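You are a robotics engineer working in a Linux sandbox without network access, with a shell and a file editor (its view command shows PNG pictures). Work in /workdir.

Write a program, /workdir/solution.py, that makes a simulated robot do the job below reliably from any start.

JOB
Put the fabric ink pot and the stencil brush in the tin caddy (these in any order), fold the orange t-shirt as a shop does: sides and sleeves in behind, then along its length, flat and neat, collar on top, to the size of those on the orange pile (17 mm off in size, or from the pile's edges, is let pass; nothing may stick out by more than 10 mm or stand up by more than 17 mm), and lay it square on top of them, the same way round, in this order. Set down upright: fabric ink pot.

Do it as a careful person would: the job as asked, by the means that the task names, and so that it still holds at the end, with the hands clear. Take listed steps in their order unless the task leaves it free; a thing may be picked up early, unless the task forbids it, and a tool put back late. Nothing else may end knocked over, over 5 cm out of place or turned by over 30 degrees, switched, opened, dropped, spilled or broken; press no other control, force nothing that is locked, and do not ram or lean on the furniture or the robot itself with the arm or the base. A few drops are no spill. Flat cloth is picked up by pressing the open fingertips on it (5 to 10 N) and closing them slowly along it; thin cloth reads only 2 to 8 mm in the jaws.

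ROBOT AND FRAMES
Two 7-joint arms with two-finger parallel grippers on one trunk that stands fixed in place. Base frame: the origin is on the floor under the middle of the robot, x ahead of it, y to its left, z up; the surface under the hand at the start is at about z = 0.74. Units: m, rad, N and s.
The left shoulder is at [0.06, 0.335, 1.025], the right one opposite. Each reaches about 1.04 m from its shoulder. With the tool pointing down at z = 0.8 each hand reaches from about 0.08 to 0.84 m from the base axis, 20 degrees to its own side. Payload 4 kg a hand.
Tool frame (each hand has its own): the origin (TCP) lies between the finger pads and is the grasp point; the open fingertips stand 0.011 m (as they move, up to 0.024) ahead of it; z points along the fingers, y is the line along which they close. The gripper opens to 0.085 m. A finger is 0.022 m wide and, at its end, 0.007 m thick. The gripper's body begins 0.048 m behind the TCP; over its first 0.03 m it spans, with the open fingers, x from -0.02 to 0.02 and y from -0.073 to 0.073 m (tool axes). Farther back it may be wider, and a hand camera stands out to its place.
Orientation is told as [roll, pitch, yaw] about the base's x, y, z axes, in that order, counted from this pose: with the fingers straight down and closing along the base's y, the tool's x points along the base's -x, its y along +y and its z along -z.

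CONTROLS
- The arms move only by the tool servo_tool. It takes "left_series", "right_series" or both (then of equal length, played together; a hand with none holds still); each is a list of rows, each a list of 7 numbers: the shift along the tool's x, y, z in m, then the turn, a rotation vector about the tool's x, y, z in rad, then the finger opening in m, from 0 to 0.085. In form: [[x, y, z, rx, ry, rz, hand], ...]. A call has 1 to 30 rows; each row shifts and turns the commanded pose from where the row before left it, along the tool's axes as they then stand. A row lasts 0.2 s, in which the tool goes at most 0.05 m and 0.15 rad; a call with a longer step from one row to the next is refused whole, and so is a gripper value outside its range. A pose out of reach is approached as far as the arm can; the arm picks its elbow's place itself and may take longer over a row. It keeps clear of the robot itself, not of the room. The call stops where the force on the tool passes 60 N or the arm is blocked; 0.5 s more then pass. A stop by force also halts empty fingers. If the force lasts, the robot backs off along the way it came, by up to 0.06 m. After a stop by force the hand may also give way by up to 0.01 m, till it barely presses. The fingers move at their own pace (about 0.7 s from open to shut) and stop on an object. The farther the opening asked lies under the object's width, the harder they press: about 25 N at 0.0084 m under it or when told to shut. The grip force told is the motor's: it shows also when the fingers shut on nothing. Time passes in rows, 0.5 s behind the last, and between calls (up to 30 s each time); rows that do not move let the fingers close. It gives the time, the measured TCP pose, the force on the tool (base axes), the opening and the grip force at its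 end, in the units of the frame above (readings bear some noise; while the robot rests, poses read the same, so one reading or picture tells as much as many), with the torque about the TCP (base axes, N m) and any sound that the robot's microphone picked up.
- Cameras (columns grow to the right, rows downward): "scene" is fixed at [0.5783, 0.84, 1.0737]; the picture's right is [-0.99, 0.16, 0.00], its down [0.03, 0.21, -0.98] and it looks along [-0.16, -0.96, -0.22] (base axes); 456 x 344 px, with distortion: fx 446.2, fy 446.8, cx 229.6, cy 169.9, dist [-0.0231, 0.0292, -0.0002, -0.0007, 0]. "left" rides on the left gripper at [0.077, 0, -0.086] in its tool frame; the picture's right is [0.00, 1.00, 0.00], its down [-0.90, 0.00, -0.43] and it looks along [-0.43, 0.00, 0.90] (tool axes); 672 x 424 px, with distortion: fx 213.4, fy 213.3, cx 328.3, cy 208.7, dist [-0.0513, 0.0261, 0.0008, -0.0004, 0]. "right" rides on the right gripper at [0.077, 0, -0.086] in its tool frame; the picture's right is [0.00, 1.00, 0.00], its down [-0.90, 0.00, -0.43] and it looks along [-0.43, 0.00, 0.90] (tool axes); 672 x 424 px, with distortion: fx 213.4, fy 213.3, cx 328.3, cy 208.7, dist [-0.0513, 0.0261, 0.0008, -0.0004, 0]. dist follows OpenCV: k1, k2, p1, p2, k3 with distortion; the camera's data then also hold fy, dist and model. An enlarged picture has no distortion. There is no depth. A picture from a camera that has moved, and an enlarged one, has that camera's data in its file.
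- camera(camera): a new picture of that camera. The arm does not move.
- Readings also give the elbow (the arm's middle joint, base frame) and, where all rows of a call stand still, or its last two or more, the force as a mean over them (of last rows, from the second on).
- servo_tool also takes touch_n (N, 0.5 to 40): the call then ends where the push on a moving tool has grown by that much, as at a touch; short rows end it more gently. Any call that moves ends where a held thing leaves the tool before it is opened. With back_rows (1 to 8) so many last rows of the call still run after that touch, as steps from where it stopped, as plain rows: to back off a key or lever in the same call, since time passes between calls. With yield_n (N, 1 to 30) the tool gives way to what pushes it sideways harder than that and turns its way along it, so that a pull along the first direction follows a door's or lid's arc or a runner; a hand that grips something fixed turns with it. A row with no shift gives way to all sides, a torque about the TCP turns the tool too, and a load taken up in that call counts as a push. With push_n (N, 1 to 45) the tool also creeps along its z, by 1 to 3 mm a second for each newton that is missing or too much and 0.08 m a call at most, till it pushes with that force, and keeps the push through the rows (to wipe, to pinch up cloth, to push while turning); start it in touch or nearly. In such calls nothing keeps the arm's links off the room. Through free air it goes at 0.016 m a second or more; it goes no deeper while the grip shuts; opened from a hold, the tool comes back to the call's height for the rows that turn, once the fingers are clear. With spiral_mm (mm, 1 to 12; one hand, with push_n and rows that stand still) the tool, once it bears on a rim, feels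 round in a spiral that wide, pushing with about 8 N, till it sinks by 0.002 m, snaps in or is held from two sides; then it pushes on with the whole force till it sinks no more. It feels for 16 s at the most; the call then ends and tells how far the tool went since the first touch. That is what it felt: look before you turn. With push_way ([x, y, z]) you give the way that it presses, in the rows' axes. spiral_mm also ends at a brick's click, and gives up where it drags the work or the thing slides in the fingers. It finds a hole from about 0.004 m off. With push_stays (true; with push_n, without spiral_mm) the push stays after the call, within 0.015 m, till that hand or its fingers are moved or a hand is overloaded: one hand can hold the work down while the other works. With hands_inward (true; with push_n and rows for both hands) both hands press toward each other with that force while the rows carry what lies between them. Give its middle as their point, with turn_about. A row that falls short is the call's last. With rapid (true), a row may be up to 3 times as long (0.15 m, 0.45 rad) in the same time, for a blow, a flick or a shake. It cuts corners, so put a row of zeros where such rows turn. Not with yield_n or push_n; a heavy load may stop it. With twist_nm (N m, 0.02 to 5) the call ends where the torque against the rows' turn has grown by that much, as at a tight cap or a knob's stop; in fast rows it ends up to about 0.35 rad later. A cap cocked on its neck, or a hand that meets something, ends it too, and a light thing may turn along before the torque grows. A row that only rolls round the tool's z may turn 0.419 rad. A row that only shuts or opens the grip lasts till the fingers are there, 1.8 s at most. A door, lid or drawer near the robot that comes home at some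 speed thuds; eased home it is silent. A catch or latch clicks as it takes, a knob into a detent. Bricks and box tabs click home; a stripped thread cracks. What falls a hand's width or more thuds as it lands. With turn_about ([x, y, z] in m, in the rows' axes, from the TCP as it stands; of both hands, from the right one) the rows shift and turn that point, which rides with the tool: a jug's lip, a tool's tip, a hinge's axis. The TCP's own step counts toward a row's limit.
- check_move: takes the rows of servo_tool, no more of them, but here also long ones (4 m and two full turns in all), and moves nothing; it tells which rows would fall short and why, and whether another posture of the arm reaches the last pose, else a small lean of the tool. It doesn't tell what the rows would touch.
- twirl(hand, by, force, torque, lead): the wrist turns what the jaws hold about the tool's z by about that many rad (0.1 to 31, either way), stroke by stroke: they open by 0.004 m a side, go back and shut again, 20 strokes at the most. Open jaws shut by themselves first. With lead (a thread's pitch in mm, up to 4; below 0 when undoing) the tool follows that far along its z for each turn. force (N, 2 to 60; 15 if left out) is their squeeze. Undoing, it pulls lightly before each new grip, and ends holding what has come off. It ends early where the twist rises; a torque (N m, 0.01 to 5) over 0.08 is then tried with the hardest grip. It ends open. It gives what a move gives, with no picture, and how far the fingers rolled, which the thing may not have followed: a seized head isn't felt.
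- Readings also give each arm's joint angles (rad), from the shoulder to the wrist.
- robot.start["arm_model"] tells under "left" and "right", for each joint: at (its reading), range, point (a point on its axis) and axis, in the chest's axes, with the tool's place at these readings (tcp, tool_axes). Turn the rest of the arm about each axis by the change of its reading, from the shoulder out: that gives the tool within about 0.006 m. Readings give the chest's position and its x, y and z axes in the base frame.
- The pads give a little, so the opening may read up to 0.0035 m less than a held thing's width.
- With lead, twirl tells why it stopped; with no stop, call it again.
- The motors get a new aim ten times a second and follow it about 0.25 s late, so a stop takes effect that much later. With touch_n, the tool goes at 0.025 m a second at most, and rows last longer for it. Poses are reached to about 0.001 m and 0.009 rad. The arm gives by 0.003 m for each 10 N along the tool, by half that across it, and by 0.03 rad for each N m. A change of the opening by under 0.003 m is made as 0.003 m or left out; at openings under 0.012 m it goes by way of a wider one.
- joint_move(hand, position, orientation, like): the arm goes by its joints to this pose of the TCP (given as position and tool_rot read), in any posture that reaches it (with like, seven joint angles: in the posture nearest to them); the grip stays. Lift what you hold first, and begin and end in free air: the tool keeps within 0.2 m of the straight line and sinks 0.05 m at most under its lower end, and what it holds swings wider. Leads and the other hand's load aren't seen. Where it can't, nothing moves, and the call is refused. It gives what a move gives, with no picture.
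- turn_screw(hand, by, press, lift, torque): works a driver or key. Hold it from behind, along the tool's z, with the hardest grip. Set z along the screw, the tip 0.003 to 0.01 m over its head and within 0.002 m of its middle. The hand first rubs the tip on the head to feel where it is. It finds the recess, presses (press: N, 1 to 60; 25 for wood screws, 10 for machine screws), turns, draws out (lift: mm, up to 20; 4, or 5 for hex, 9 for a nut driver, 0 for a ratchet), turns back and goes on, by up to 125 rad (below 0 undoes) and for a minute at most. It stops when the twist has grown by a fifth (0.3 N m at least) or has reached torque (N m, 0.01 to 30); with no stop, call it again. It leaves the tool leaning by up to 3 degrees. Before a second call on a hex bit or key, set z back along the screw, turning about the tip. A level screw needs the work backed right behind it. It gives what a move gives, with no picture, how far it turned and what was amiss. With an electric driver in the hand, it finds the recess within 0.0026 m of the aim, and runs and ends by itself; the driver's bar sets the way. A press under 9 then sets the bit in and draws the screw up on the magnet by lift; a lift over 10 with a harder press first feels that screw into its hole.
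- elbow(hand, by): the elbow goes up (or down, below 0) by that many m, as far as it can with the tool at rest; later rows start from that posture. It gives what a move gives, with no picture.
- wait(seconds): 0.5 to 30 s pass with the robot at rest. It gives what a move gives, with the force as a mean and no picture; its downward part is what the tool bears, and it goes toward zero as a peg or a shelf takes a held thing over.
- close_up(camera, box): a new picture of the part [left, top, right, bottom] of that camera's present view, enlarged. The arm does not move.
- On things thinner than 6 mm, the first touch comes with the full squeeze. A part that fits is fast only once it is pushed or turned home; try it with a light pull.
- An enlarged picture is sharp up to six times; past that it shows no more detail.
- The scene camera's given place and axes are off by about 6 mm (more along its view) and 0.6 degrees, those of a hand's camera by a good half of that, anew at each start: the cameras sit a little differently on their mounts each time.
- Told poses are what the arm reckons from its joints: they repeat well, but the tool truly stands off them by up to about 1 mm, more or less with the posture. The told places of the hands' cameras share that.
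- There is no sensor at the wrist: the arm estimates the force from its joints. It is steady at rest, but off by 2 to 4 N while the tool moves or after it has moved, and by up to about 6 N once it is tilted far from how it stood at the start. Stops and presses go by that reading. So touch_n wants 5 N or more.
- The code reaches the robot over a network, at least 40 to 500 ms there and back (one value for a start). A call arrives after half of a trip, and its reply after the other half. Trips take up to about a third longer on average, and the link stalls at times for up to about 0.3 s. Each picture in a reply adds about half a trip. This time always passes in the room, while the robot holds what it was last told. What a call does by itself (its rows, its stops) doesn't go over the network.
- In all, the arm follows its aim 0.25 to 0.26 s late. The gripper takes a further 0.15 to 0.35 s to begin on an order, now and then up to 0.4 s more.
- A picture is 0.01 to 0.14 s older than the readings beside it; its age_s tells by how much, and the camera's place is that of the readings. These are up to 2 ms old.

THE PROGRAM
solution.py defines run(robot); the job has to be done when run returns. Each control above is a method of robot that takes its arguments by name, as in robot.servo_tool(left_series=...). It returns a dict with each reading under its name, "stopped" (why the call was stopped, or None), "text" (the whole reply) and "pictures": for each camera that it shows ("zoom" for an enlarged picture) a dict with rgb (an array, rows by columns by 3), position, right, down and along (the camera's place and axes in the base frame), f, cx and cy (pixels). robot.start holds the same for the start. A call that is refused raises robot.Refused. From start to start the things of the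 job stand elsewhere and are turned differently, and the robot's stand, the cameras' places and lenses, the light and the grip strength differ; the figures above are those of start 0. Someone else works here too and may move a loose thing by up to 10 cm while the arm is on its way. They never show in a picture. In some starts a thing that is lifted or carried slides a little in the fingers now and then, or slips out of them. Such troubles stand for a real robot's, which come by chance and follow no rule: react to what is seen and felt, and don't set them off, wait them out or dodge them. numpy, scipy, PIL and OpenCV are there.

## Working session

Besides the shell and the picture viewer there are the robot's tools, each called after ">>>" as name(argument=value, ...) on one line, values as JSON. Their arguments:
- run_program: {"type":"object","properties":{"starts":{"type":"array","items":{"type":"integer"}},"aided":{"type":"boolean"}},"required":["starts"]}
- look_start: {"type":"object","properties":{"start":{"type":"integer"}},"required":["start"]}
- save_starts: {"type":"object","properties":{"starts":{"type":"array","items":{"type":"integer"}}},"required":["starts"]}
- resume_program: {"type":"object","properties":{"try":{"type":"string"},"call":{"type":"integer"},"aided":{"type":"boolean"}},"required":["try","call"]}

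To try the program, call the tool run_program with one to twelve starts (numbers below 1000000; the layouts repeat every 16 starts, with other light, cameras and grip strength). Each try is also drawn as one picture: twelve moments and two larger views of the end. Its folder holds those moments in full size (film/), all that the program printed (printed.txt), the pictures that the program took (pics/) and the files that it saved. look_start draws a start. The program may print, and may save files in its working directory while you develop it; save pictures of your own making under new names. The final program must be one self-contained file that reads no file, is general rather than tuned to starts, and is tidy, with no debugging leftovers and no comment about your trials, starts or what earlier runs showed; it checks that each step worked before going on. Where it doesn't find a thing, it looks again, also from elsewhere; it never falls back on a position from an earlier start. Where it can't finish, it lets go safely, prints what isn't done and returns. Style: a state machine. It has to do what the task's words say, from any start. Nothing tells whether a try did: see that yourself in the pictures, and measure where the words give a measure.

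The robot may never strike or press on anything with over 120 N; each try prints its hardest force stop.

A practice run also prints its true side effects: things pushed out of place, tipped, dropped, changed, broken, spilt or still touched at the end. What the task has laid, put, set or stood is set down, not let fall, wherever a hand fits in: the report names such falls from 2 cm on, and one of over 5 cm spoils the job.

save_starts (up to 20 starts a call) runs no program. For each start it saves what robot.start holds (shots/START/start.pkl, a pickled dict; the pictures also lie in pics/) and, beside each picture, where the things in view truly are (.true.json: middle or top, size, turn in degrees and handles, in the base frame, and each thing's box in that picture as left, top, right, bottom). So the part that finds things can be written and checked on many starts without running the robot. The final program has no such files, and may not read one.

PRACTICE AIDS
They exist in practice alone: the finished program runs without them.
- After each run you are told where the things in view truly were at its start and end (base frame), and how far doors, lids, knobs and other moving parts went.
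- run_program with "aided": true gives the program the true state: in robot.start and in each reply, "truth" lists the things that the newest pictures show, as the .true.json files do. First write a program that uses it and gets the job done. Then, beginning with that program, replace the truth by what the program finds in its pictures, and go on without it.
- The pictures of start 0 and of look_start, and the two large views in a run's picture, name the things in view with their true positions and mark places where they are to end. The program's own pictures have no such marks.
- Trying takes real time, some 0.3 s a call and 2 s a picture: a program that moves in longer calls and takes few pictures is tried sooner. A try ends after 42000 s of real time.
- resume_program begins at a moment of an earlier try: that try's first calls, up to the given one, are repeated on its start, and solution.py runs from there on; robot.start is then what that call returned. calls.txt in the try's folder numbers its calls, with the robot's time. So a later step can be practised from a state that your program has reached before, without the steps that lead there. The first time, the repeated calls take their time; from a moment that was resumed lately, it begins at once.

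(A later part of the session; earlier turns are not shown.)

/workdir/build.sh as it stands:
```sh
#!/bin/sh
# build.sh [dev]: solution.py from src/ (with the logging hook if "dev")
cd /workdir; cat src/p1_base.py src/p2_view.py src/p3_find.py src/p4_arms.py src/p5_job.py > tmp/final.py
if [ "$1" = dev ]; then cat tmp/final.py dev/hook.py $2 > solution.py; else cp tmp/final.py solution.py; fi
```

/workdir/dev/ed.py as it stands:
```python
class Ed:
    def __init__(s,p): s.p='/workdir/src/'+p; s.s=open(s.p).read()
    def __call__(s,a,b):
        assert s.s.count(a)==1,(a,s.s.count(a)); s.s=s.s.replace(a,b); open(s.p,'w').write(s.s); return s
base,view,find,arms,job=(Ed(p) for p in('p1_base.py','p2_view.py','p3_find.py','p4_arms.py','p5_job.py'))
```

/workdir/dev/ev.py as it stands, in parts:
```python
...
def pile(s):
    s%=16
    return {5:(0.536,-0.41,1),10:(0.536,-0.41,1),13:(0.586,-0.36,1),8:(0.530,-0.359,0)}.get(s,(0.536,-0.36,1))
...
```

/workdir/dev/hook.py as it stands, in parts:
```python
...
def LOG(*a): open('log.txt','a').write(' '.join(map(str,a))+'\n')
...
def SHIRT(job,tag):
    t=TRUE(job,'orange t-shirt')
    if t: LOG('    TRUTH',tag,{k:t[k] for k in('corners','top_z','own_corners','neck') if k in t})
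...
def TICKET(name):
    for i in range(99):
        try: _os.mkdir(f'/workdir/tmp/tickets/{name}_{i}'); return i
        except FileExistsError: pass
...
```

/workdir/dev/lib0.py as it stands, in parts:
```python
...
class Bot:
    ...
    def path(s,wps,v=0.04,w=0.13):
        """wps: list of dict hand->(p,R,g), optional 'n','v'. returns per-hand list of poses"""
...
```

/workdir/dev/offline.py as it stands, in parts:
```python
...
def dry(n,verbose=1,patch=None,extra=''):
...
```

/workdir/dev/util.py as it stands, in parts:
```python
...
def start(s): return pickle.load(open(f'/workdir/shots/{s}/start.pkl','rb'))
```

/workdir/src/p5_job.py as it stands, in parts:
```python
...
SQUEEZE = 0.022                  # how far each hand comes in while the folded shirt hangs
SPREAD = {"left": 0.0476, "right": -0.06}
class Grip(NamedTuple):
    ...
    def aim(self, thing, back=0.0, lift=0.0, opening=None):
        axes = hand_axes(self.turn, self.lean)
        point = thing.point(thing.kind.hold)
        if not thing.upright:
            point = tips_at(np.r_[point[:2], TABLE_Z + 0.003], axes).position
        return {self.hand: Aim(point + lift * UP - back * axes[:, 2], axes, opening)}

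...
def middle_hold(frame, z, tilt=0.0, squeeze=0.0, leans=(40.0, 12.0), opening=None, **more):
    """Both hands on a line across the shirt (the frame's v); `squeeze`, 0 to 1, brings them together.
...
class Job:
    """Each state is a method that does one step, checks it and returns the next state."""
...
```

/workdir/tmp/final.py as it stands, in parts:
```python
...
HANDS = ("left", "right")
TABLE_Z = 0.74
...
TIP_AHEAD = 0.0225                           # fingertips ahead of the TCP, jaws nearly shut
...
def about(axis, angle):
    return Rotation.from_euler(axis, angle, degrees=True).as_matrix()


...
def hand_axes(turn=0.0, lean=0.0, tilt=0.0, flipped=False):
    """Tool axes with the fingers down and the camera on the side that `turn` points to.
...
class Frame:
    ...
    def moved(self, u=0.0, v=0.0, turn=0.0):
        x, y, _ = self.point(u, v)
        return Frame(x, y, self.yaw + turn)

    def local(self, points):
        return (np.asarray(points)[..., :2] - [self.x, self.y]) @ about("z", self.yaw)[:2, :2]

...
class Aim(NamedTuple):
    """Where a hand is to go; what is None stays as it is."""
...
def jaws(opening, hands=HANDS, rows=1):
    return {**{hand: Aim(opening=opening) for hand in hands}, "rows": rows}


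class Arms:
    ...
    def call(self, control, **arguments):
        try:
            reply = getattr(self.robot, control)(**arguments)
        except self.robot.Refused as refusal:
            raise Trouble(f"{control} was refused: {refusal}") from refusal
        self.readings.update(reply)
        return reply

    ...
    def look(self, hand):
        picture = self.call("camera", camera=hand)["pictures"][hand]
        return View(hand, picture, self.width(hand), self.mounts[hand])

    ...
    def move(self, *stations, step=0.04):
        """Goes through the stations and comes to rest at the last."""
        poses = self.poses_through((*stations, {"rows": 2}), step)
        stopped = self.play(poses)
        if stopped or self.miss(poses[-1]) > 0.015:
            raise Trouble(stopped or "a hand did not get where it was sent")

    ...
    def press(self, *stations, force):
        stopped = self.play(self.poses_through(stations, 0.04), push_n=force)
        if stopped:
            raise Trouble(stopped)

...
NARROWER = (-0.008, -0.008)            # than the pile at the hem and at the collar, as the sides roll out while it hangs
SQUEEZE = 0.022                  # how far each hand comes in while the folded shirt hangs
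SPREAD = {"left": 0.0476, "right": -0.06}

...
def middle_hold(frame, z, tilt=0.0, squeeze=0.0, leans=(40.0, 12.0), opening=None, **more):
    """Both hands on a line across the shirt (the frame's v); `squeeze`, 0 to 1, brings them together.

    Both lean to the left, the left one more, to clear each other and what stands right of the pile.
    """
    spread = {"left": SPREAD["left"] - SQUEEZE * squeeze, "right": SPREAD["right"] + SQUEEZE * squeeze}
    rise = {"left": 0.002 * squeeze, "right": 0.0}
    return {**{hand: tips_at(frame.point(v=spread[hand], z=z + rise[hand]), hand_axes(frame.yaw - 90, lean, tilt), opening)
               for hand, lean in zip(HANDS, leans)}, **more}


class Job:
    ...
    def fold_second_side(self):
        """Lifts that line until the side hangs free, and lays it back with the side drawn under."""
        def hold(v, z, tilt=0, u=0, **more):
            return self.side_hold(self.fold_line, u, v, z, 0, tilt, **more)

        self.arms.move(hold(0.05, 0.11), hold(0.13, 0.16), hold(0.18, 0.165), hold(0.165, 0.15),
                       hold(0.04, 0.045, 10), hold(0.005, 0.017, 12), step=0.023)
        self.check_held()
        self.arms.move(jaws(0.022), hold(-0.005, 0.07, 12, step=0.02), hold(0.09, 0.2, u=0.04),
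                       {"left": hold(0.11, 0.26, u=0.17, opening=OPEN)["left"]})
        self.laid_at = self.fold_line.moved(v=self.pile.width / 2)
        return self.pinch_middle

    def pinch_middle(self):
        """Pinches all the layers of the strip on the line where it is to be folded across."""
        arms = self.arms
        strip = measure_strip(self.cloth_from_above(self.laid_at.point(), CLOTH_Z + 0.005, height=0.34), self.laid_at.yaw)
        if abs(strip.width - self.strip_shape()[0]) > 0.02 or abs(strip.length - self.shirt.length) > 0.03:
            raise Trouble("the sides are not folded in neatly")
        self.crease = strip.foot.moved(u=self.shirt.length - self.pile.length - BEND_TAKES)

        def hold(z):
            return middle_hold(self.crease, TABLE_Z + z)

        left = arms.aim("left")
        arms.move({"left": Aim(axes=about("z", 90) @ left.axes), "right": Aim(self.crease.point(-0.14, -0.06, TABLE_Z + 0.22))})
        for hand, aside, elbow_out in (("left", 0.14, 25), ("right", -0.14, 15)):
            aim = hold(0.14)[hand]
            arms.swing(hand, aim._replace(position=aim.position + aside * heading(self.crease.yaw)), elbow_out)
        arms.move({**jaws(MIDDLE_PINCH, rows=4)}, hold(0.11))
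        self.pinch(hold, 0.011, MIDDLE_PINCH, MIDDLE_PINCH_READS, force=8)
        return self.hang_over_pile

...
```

View /workdir/tmp/m.png

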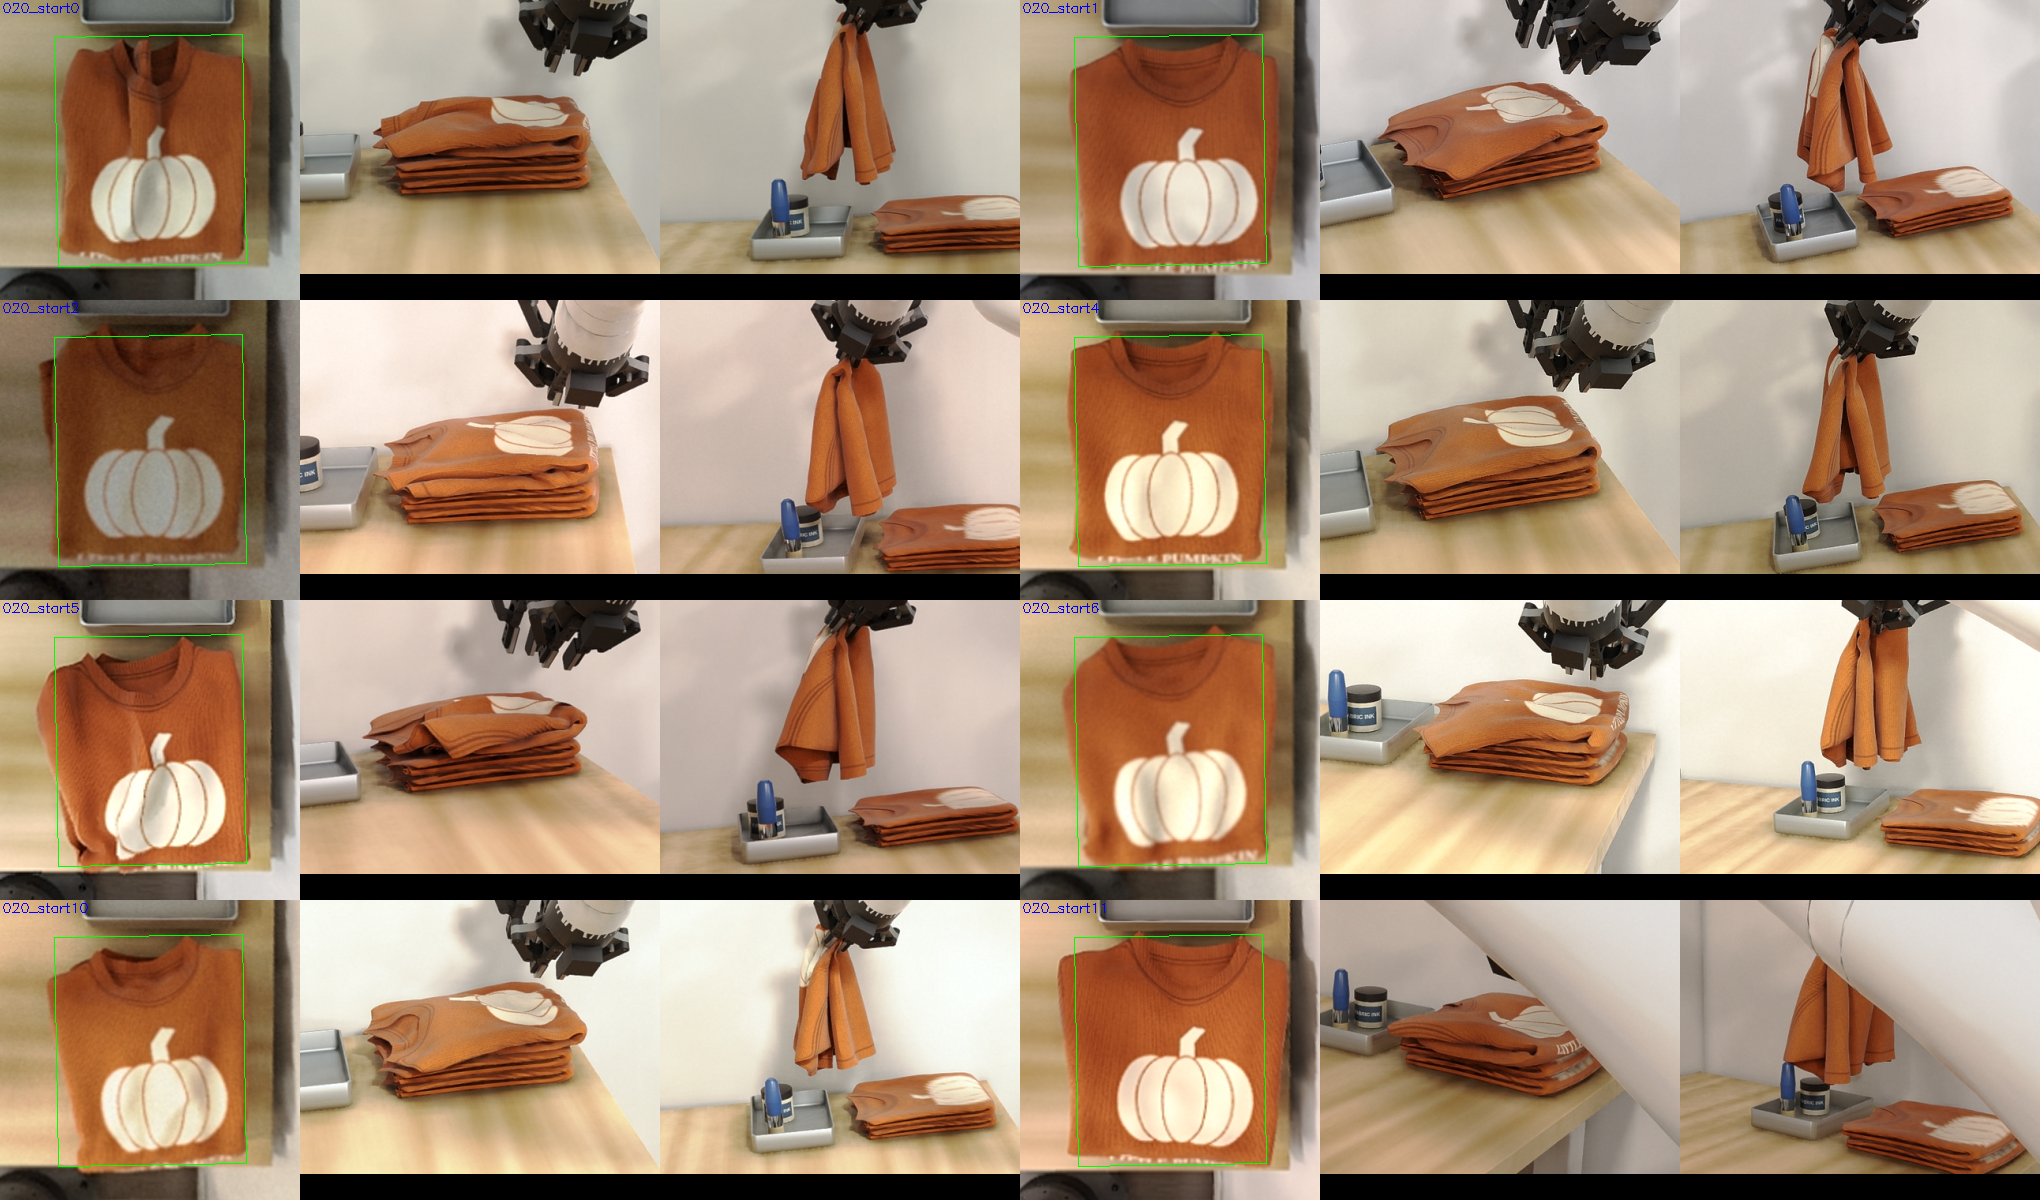

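```bash
cd /workdir
cat dev/offline.py dev/sim.py; python3 - <<'E'
import pickle
s=pickle.load(open('/workdir/shots/0/start.pkl','rb')); print(s['arm_model']['left']['range'])
E
```

```text
# kinematic dry run of the final program with stubbed perception: python3 dev/offline.py 0 5 13 ...
import sys,json; sys.path.insert(0,'/workdir/dev')
from sim import *
def dry(n,verbose=1,patch=None,extra=''):
    G={'__name__':'__main__'}; exec(open('/workdir/tmp/final.py').read()+extra,G); Frame,Panel,Thing=G['Frame'],G['Panel'],G['Thing']
    T={t['name']+str(t['centre'][2]>0.76 if 'fold' in t['name'] else ''):t for c in('scene','left','right') for t in json.load(open(f'/workdir/shots/{n}/pics/000_{c}.true.json'))['things'] if 'centre' in t}
    px,py,_=T['folded orange t-shirtTrue']['centre']; sx,sy,_=T['orange t-shirt']['centre']; ox,oy=sx-0.646,sy+0.005
    f=Fake(n,verbose); f.wall=-0.51+oy; job=G['Job'](f); A=job.arms
    rect=lambda x0,x1,y0,y1: G['convex'](np.array([[x0,y0],[x1,y0],[x1,y1],[x0,y1]]))
    things={K:Thing(K,Frame(*T[K.name]['centre'][:2],T[K.name]['yaw']),T[K.name]['tilt']<45) for K in(G['POT'],G['BRUSH'])}
    if patch: patch(G,things)
    class V:
        def cloth_outlines(s,z): return [(rect(0.415+ox,0.86+ox,-0.2+oy,0.19+oy),1),(rect(px-.11,px+.11,py-.0925,py+.0925),1)]
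        def cloth_at(s,p,z):
            if p[1]<py+0.1: return s.cloth_outlines(z)[1][0]
            return rect(0.427+ox,(0.68 if f.tag=='pinch_second_side' else 0.612)+ox,-0.23+oy,0.215+oy)
    A.look=lambda h: V()
    G['find_caddy']=lambda *a: G['replace'](G['CADDY'],frame=Frame(0.735+ox,-0.365+oy)); G['fit_mounts']=lambda *a:({},0); G['height_of_cloth']=lambda *a:0.772
    G['measure_shirt']=lambda o: Panel(Frame(0.6375+ox,-0.005+oy),0.445,0.33)
    G['find_thing']=lambda K,*a: things[K]
    A.width=lambda h: A.asked[h]+(0.011 if A.asked[h]>0 and job.grip and f.tag in('take','carry_across','carry_to_caddy','set_down') else 0.006 if A.asked[h]==0 else 0)
    st=job.survey; seq=[]
    while st:
        f.tag=st.__name__
        if f.tag=='set_down': things[job.thing.kind]=job.thing
        if f.tag=='take': seq.append(f'{job.grip.hand[0]}{job.grip.turn:.0f}/{job.grip.lean}')
        try: st=st()
        except G['Trouble'] as e: print('TROUBLE',f.tag,e); break
    print('layout',n,'t=%.0f'%f.t,seq)
if __name__=='__main__':
    for n in sys.argv[1:]: dry(int(n))
# offline servo model: run a program against a fake robot (kinematics only) and report clearances
import numpy as np, cv2, pickle, sys
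from scipy.spatial.transform import Rotation as Rot
R0=np.diag([-1.0,1.0,-1.0])
class Fake:
    class Refused(Exception): pass
    def __init__(s,n=1,verbose=True):
        s.start=pickle.load(open(f'/workdir/shots/{n}/start.pkl','rb')); s.M=s.start['arm_model']; s.C=np.array(s.start['chest position'])
        s.q={h:np.array(s.M[h]['at'],float) for h in s.M}; s.g={h:0.085 for h in s.M}; s.t=0; s.verbose=verbose; s.tag=''
    def fk(s,h,q):
        m=s.M[h]; R=np.eye(3); t=np.zeros(3); pts=[]; ax=[]
        for i in range(7):
            p=np.array(m['point'][i]); pts.append(R@p+t+s.C); ax.append(R@np.array(m['axis'][i]))
            Q=cv2.Rodrigues(np.array(m['axis'][i])*(q[i]-m['at'][i]))[0]
            t=R@(p-Q@p)+t; R=R@Q
        return R@np.array(m['tcp'])+t+s.C, R@np.array(m['tool_axes']).T, np.array(pts), np.array(ax)
    def track(s,h,p,R):
        q=s.q[h].copy(); lo,hi=np.array(s.M[h]['range']).T
        for _ in range(40):
            a,B,P,A=s.fk(h,q); e=np.r_[p-a,0.3*cv2.Rodrigues(R@B.T)[0].ravel()]
            if np.linalg.norm(e)<1e-4: break
            J=np.vstack([np.cross(A,a-P).T,0.3*A.T])
            q=np.clip(q+J.T@np.linalg.solve(J@J.T+1e-4*np.eye(6),e),lo,hi)
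        d=np.abs(q-s.q[h]).max(); s.q[h]=q; return np.linalg.norm(e),d
    def body(s,h):
        a,R,P,_=s.fk(h,s.q[h]); L=np.linspace(0,1,12)[:,None]
        arm=np.vstack([P[1]+L*(P[3]-P[1]),P[3]+L*(P[5]-P[3]),P[5]+L*(a-0.19*R[:,2]-P[5])])
        w=0.04+0.033*s.g[h]/0.085
        B=[(-.055,.04,-.02,.02,-.125,-.083),(0,.095,-.03,.03,-.115,-.083),(0,.085,-.045,.045,-.16,-.145),(-.02,.02,-w,w,-.08,-.02),(-.011,.011,-s.g[h]/2-.007,s.g[h]/2+.007,-.02,.0225),(-.04,.04,-.04,.04,-.19,-.06)]
        G=np.array([[x,y,z] for b in B for x in np.linspace(b[0],b[1],4) for y in np.linspace(b[2],b[3],3) for z in np.linspace(b[4],b[5],3)])
        return arm,G@R.T+a,P
    def stats(s,st):
        from scipy.spatial.distance import cdist
        (a,g,P),(b,k,Q)=s.body('left'),s.body('right')
        v={'arm':cdist(a,b).min(),'armgrip':min(cdist(a,k).min(),cdist(b,g).min()),'grip':cdist(g,k).min(),'wall':min(b[:,1].min()-0.055,k[:,1].min())-(getattr(s,'wall',-0.51)+0.51),
           'column':min(np.linalg.norm(x[6:,:2],axis=1).min() for x in(a,b))}
        for h in s.q:
            lo,hi=np.array(s.M[h]['range']).T; m=np.minimum(s.q[h]-lo,hi-s.q[h]); v[h[0]+'lim']=m.min(); v[h[0]+'q6']=abs(s.q[h][5])
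        for n,x in v.items(): st[n]=min(st.get(n,9),x)
    def reply(s,st=None):
        d={'stopped':None,'text':'','clock':s.t,'pictures':{}}
        for h in s.q:
            a,R,P,_=s.fk(h,s.q[h])
            d.update({h+'_position':a.tolist(),h+'_tool_rot':Rot.from_matrix(R@R0).as_euler('xyz').tolist(),h+'_wrist_force':[0,0,0],h+'_grip_width':max(s.g[h],0.004),h+'_grasp_force':20,h+'_elbow':P[3].tolist(),h+'_joint angles':s.q[h].tolist()})
        if st and s.verbose:
            bad={'arm':0.16,'armgrip':0.085,'grip':0.02,'wall':-0.495,'column':0.15,'llim':0.15,'rlim':0.15,'lq6':0.15,'rq6':0.15}
            w=[f'{k}={v:.3f}' for k,v in st.items() if (v<bad[k] if k in bad else v>{'err':0.001,'step':0.3}[k])]
            if w or s.verbose==2: print(f'  {s.tag[:14]:14s} t={s.t:.0f}',' '.join(w),'| l',np.round(s.q['left'],1),'r',np.round(s.q['right'],1))
        return d
    def servo_tool(s,left_series=None,right_series=None,**k):
        S={h:r for h,r in (('left',left_series),('right',right_series)) if r}; cur={h:s.fk(h,s.q[h])[:2] for h in S}; st={}; err=step=0
        for i in range(len(next(iter(S.values())))):
            for h in S:
                r=S[h][i]; p,R=cur[h]; assert np.linalg.norm(r[:3])<=0.05*(3 if k.get('rapid') else 1) and np.linalg.norm(r[3:6])<=0.15
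                cur[h]=(p+R@r[:3],R@Rot.from_rotvec(r[3:6]).as_matrix()); s.g[h]=r[6]
                e,d=s.track(h,*cur[h]); err=max(err,e); step=max(step,d)
            s.stats(st); s.t+=0.2
        s.t+=0.7; st['err']=err; st['step']=step
        return s.reply(st)
    def joint_move(s,hand,position,orientation,like):
        q0=s.q[hand].copy(); s.q[hand]=np.array(like); e,_=s.track(hand,np.array(position),Rot.from_euler('xyz',orientation).as_matrix()@R0); q1=s.q[hand].copy(); st={}
        for a in np.linspace(0,1,12): s.q[hand]=q0+a*(q1-q0); s.stats(st)
        s.t+=1+np.abs(q1-q0).max()/0.33; st['err']=e
        return s.reply(st)
    def camera(s,camera): return {**s.reply(),'pictures':{camera:s.start['pictures'][camera]}}
    def close_up(s,camera,box): return {**s.reply(),'pictures':{'zoom':s.start['pictures'][camera]}}
    def wait(s,seconds): s.t+=seconds; return s.reply()
def fakebot(G,n=1):
    f=Fake(n)
    class B(G['Bot']):
        def log(s,tag=''): pass
        def truth(s,*a): pass
        def call(s,fn,tag='',**k): f.tag=tag or ''; return super().call(fn,tag,**k)
    return B(f)
[[-3.05433, 3.05433], [-2.19911, 2.19911], [-3.05433, 3.05433], [0.03491, 2.53073], [-3.05433, 3.05433], [-2.04204, 2.04204], [-3.05433, 3.05433]]
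```

```bash
cd /workdir; ./build.sh; cat > tmp/t1.py <<'E'
import sys; sys.path.insert(0,'/workdir/dev')
import offline, re, io, contextlib
src=open('/workdir/tmp/final.py').read()
def trial(n,L,eo,flip=True):
    s=src.replace('hand_axes(frame.yaw - 90, lean, tilt), opening)',f'hand_axes(frame.yaw - 90, lean+({L}-40)*(hand=="left"), tilt, flipped=hand=="left" and {flip}), opening)')
    s=s.replace('"left": 0.0476','"left": 0.058').replace('SQUEEZE = 0.022','SQUEEZE = 0.026').replace('("left", 0.14, 25)',f'("left", 0.14, {eo})')
    if flip: s=s.replace('Aim(axes=about("z", 90) @ left.axes)','Aim(axes=about("z", -45) @ left.axes)')
    open('/workdir/tmp/final.py','w').write(s)
    b=io.StringIO()
    with contextlib.redirect_stdout(b): offline.dry(n,2)
    o=b.getvalue().split('\n'); i=[k for k,l in enumerate(o) if 'pinch_middle' in l][0]
    print('==',n,L,eo); print('\n'.join(l[:130] for l in o[i:] if 'hang' in l or 'lay_' in l or '=' in l[20:] or 'TROUBLE' in l))
try:
    for eo in (25,0,-20,50): trial(0,20,eo)
finally: open('/workdir/tmp/final.py','w').write(src)
E
python3 tmp/t1.py
```

```text
== 0 20 25
  pinch_middle   t=191 arm=0.136 | l [ 0.4  0.7 -0.8  1.7  1.   1.   1.5] r [ 0.4  0.8 -0.4  1.4  0.5  0.9 -0.9]
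  pinch_middle   t=193 arm=0.140 | l [ 0.5  0.9 -0.7  1.8  1.3  0.8  1.2] r [ 0.4  0.9 -0.3  1.5  0.6  0.7 -1. ]
  pinch_middle   t=195 arm=0.145 | l [ 0.5  0.9 -0.7  1.8  1.3  0.8  1.2] r [ 0.4  0.9 -0.3  1.5  0.6  0.7 -1. ]
  hang_over_pile t=201 arm=0.147 grip=0.002 llim=0.000 err=0.196 | l [ 0.7  1.2 -1.6  0.5  1.6  1.2  3.1] r [-0.2  0.3 -0.1  1.6  
  lay_on_pile    t=205 arm=0.150 grip=0.003 llim=0.000 rq6=0.120 err=0.174 | l [ 0.5  1.4 -1.4  1.3  1.7  1.1  2.9] r [ 0.2  0.5  
  release        t=208 arm=0.156 llim=0.035 rq6=0.120 | l [ 0.4  1.4 -1.5  1.3  1.6  1.1  3. ] r [ 0.4  0.5  0.4  2.2  0.5  0.3 -2
  release        t=209 arm=0.158 llim=0.078 | l [ 0.4  1.4 -1.5  1.3  1.6  1.1  3. ] r [ 0.4  0.5  0.4  2.2  0.5  0.3 -2.1]
  release        t=211 arm=0.158 llim=0.028 | l [ 0.4  1.3 -1.5  1.3  1.5  1.1  3. ] r [ 0.4  0.4  0.4  2.1  0.5  0.5 -2. ]
  inspect        t=217 llim=0.000 err=0.707 step=4.416 | l [-3.1 -0.1 -3.1  2.1 -3.1 -0.4  3.1] r [ 0.2  0.4  0.2  1.4  0.   1.3 -
TROUBLE inspect a hand did not get where it was sent
== 0 20 0
  pinch_middle   t=193 arm=0.136 | l [0.9 0.6 0.  1.7 0.4 0.6 1.9] r [ 0.4  0.8 -0.4  1.4  0.5  0.9 -0.9]
  pinch_middle   t=195 arm=0.140 | l [1.  0.8 0.1 1.8 0.5 0.4 1.8] r [ 0.4  0.9 -0.3  1.5  0.6  0.7 -1. ]
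  pinch_middle   t=196 arm=0.145 | l [1.  0.8 0.1 1.8 0.5 0.4 1.8] r [ 0.4  0.9 -0.3  1.5  0.6  0.7 -1. ]
  hang_over_pile t=202 arm=0.147 grip=0.002 llim=0.000 err=0.196 step=0.367 | l [ 0.7  1.2 -1.6  0.5  1.6  1.2  3.1] r [-0.2  0.3 
  lay_on_pile    t=207 arm=0.150 grip=0.003 llim=0.000 rq6=0.120 err=0.174 | l [ 0.5  1.4 -1.4  1.3  1.7  1.1  2.9] r [ 0.2  0.5  
  release        t=210 arm=0.156 llim=0.035 rq6=0.120 | l [ 0.4  1.4 -1.5  1.3  1.6  1.1  3. ] r [ 0.4  0.5  0.4  2.2  0.5  0.3 -2
  release        t=211 arm=0.158 llim=0.078 | l [ 0.4  1.4 -1.5  1.3  1.6  1.1  3. ] r [ 0.4  0.5  0.4  2.2  0.5  0.3 -2.1]
  release        t=212 arm=0.158 llim=0.028 | l [ 0.4  1.3 -1.5  1.3  1.5  1.1  3. ] r [ 0.4  0.4  0.4  2.1  0.5  0.5 -2. ]
  inspect        t=218 llim=0.000 err=0.707 step=4.416 | l [-3.1 -0.1 -3.1  2.1 -3.1 -0.4  3.1] r [ 0.2  0.4  0.2  1.4  0.   1.3 -
TROUBLE inspect a hand did not get where it was sent
== 0 20 -20
  pinch_middle   t=195 arm=0.137 column=0.130 | l [ 1.4  0.7  0.8  1.8 -0.4  0.6  2.6] r [ 0.4  0.8 -0.4  1.4  0.5  0.9 -0.9]
  pinch_middle   t=197 arm=0.140 column=0.133 | l [ 1.3  0.8  0.6  1.8 -0.5  0.4  2.7] r [ 0.4  0.9 -0.3  1.5  0.6  0.7 -1. ]
  pinch_middle   t=198 arm=0.145 | l [ 1.3  0.8  0.6  1.8 -0.5  0.4  2.7] r [ 0.4  0.9 -0.3  1.5  0.6  0.7 -1. ]
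  hang_over_pile t=204 arm=0.147 grip=0.002 column=0.137 llim=0.000 err=0.196 step=0.402 | l [ 0.7  1.2 -1.6  0.5  1.6  1.2  3.1] 
  lay_on_pile    t=209 arm=0.150 grip=0.003 llim=0.000 rq6=0.120 err=0.174 | l [ 0.5  1.4 -1.4  1.3  1.7  1.1  2.9] r [ 0.2  0.5  
  release        t=212 arm=0.156 llim=0.035 rq6=0.120 | l [ 0.4  1.4 -1.5  1.3  1.6  1.1  3. ] r [ 0.4  0.5  0.4  2.2  0.5  0.3 -2
  release        t=213 arm=0.158 llim=0.078 | l [ 0.4  1.4 -1.5  1.3  1.6  1.1  3. ] r [ 0.4  0.5  0.4  2.2  0.5  0.3 -2.1]
  release        t=214 arm=0.158 llim=0.028 | l [ 0.4  1.3 -1.5  1.3  1.5  1.1  3. ] r [ 0.4  0.4  0.4  2.1  0.5  0.5 -2. ]
  inspect        t=220 llim=0.000 err=0.707 step=4.416 | l [-3.1 -0.1 -3.1  2.1 -3.1 -0.4  3.1] r [ 0.2  0.4  0.2  1.4  0.   1.3 -
TROUBLE inspect a hand did not get where it was sent
== 0 20 50
  pinch_middle   t=192 arm=0.136 | l [ 0.2  0.9 -1.2  1.7  1.3  1.3  1.3] r [ 0.4  0.8 -0.4  1.4  0.5  0.9 -0.9]
  pinch_middle   t=194 arm=0.140 | l [ 0.3  1.1 -1.1  1.8  1.5  1.1  1.1] r [ 0.4  0.9 -0.3  1.5  0.6  0.7 -1. ]
  pinch_middle   t=196 arm=0.145 | l [ 0.3  1.1 -1.1  1.8  1.5  1.1  1.1] r [ 0.4  0.9 -0.3  1.5  0.6  0.7 -1. ]
  hang_over_pile t=202 arm=0.147 grip=0.002 llim=0.000 err=0.196 | l [ 0.7  1.2 -1.6  0.5  1.6  1.2  3.1] r [-0.2  0.3 -0.1  1.6  
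  lay_on_pile    t=206 arm=0.150 grip=0.003 llim=0.000 rq6=0.120 err=0.174 | l [ 0.5  1.4 -1.4  1.3  1.7  1.1  2.9] r [ 0.2  0.5  
  release        t=209 arm=0.156 llim=0.035 rq6=0.120 | l [ 0.4  1.4 -1.5  1.3  1.6  1.1  3. ] r [ 0.4  0.5  0.4  2.2  0.5  0.3 -2
  release        t=210 arm=0.158 llim=0.078 | l [ 0.4  1.4 -1.5  1.3  1.6  1.1  3. ] r [ 0.4  0.5  0.4  2.2  0.5  0.3 -2.1]
  release        t=212 arm=0.158 llim=0.028 | l [ 0.4  1.3 -1.5  1.3  1.5  1.1  3. ] r [ 0.4  0.4  0.4  2.1  0.5  0.5 -2. ]
  inspect        t=218 llim=0.000 err=0.707 step=4.416 | l [-3.1 -0.1 -3.1  2.1 -3.1 -0.4  3.1] r [ 0.2  0.4  0.2  1.4  0.   1.3 -
TROUBLE inspect a hand did not get where it was sent
```

```bash
cd /workdir; PYTHONPATH=dev python3 - <<'E'
from ed import *
job('''            arms.move(jaws(opening, hands))
''','''            arms.press(jaws(opening + wider, hands, rows=4), force=force)      # smooths out what was gathered
''')
job('''def middle_hold(frame, z, tilt=0.0, squeeze=0.0, leans=(40.0, 12.0), opening=None, **more):''','''def middle_hold(frame, spread, z, tilt=0.0, squeeze=0.0, leans=(40.0, 12.0), opening=None, **more):''')
job('''    spread = {"left": SPREAD["left"] - SQUEEZE * squeeze, "right": SPREAD["right"] + SQUEEZE * squeeze}
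''','''    spread = {"left": spread["left"] - SQUEEZE * squeeze, "right": spread["right"] + SQUEEZE * squeeze}
''')
job('middle_hold(self.crease, TABLE_Z + z)','middle_hold(self.crease, SPREAD, TABLE_Z + z)')
job('''MIDDLE_PINCH_READS, force=8)
''','''MIDDLE_PINCH_READS, force=8)
        self.spread = {hand: self.crease.local(arms.fingertips(hand))[1] for hand in HANDS}
''')
job('middle_hold(frame, TABLE_Z + height','middle_hold(frame, self.spread, TABLE_Z + height')
job('middle_hold(self.target.moved(u=u), self.pile.top','middle_hold(self.target.moved(u=u), self.spread, self.pile.top')
job('self.crease = self.target = None','self.crease = self.spread = self.target = None')
arms('''    def width(self, hand):''','''    def fingertips(self, hand):
        position, axes, _ = self.aim(hand)
        return position + TIP_AHEAD * axes[:, 2]

    def width(self, hand):''')
job('SPREAD = {"left": 0.0476, "right": -0.06}','SPREAD = {"left": 0.064, "right": -0.064}')
job('HIGH_CARRY = 0.044 ','HIGH_CARRY = 0.051 ')
E
cat > dev/x5.py <<'E'
VAR=[(0.062,-0.064,0.018),(0.062,-0.064,0.025),(0.07,-0.07,0.02),(0.07,-0.07,0.028)]
_hop=Job.hang_over_pile
def _h(s):
    LOG('    SPREAD',s.spread,[s.crease.local(s.arms.fingertips(h))[0] for h in HANDS])
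    s.arms.look('left'); s.arms.look('right'); s.arms.call('camera',camera='scene'); SHIRT(s,'pinched')
    return _hop(s)
_h.__name__='hang_over_pile'; Job.hang_over_pile=_h
def run(robot):
    global SQUEEZE
    i=TICKET('x5'); V=VAR[i%len(VAR)]; LOG('VAR',i,V); SPREAD['left'],SPREAD['right'],SQUEEZE=V
    Job(robot).run()
E
./build.sh; python3 dev/offline.py 0 5 13 2>&1 | grep -v pinch_first | cut -c1-90| tail -22; ./build.sh dev dev/x5.py; python3 -c "import solution"
```

```text
  fold_first_sid t=153 rq6=0.003 step=0.351 | l [ 0.4  0.6 -0.2  2.1  0.8  0.5  0.3] r [ 0
  hang_over_pile t=208 step=0.544 | l [ 0.3  1.2 -1.4  0.9  1.3  0.7  0.6] r [-0.2  0.3 -0
  lay_on_pile    t=211 rq6=0.117 | l [ 0.4  1.2 -1.   1.6  1.9  0.4 -0.7] r [ 0.2  0.5  0.
  release        t=214 rq6=0.117 | l [ 0.3  1.2 -1.1  1.6  1.9  0.3 -0.6] r [ 0.4  0.5  0.
layout 0 t=224 ['r90/15', 'r51/15']
  fold_first_sid t=152 rlim=0.114 rq6=0.044 | l [ 0.5  0.7 -0.3  2.   0.8  0.6  0.2] r [ 0
  hang_over_pile t=206 step=0.380 | l [ 0.5  1.2 -1.4  0.7  1.2  0.7  0.7] r [-0.3  0.3 -0
  lay_on_pile    t=210 rq6=0.103 | l [ 0.5  1.2 -0.9  1.4  1.7  0.4 -0.5] r [-0.1  0.5  0.
  release        t=213 rq6=0.103 | l [ 0.4  1.2 -0.9  1.5  1.7  0.2 -0.5] r [ 0.2  0.5  0.
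layout 5 t=222 ['r90/15', 'r47/15']
  fold_first_sid t=184 rq6=0.009 step=0.424 | l [ 0.4  0.7 -0.2  1.9  0.7  0.6  0.4] r [ 0
  hang_over_pile t=239 step=0.461 | l [ 0.4  1.2 -1.4  0.7  1.2  0.8  0.8] r [-0.1  0.4 -0
layout 13 t=255 ['r90/15', 'l-17/15', 'r-25/15']
```

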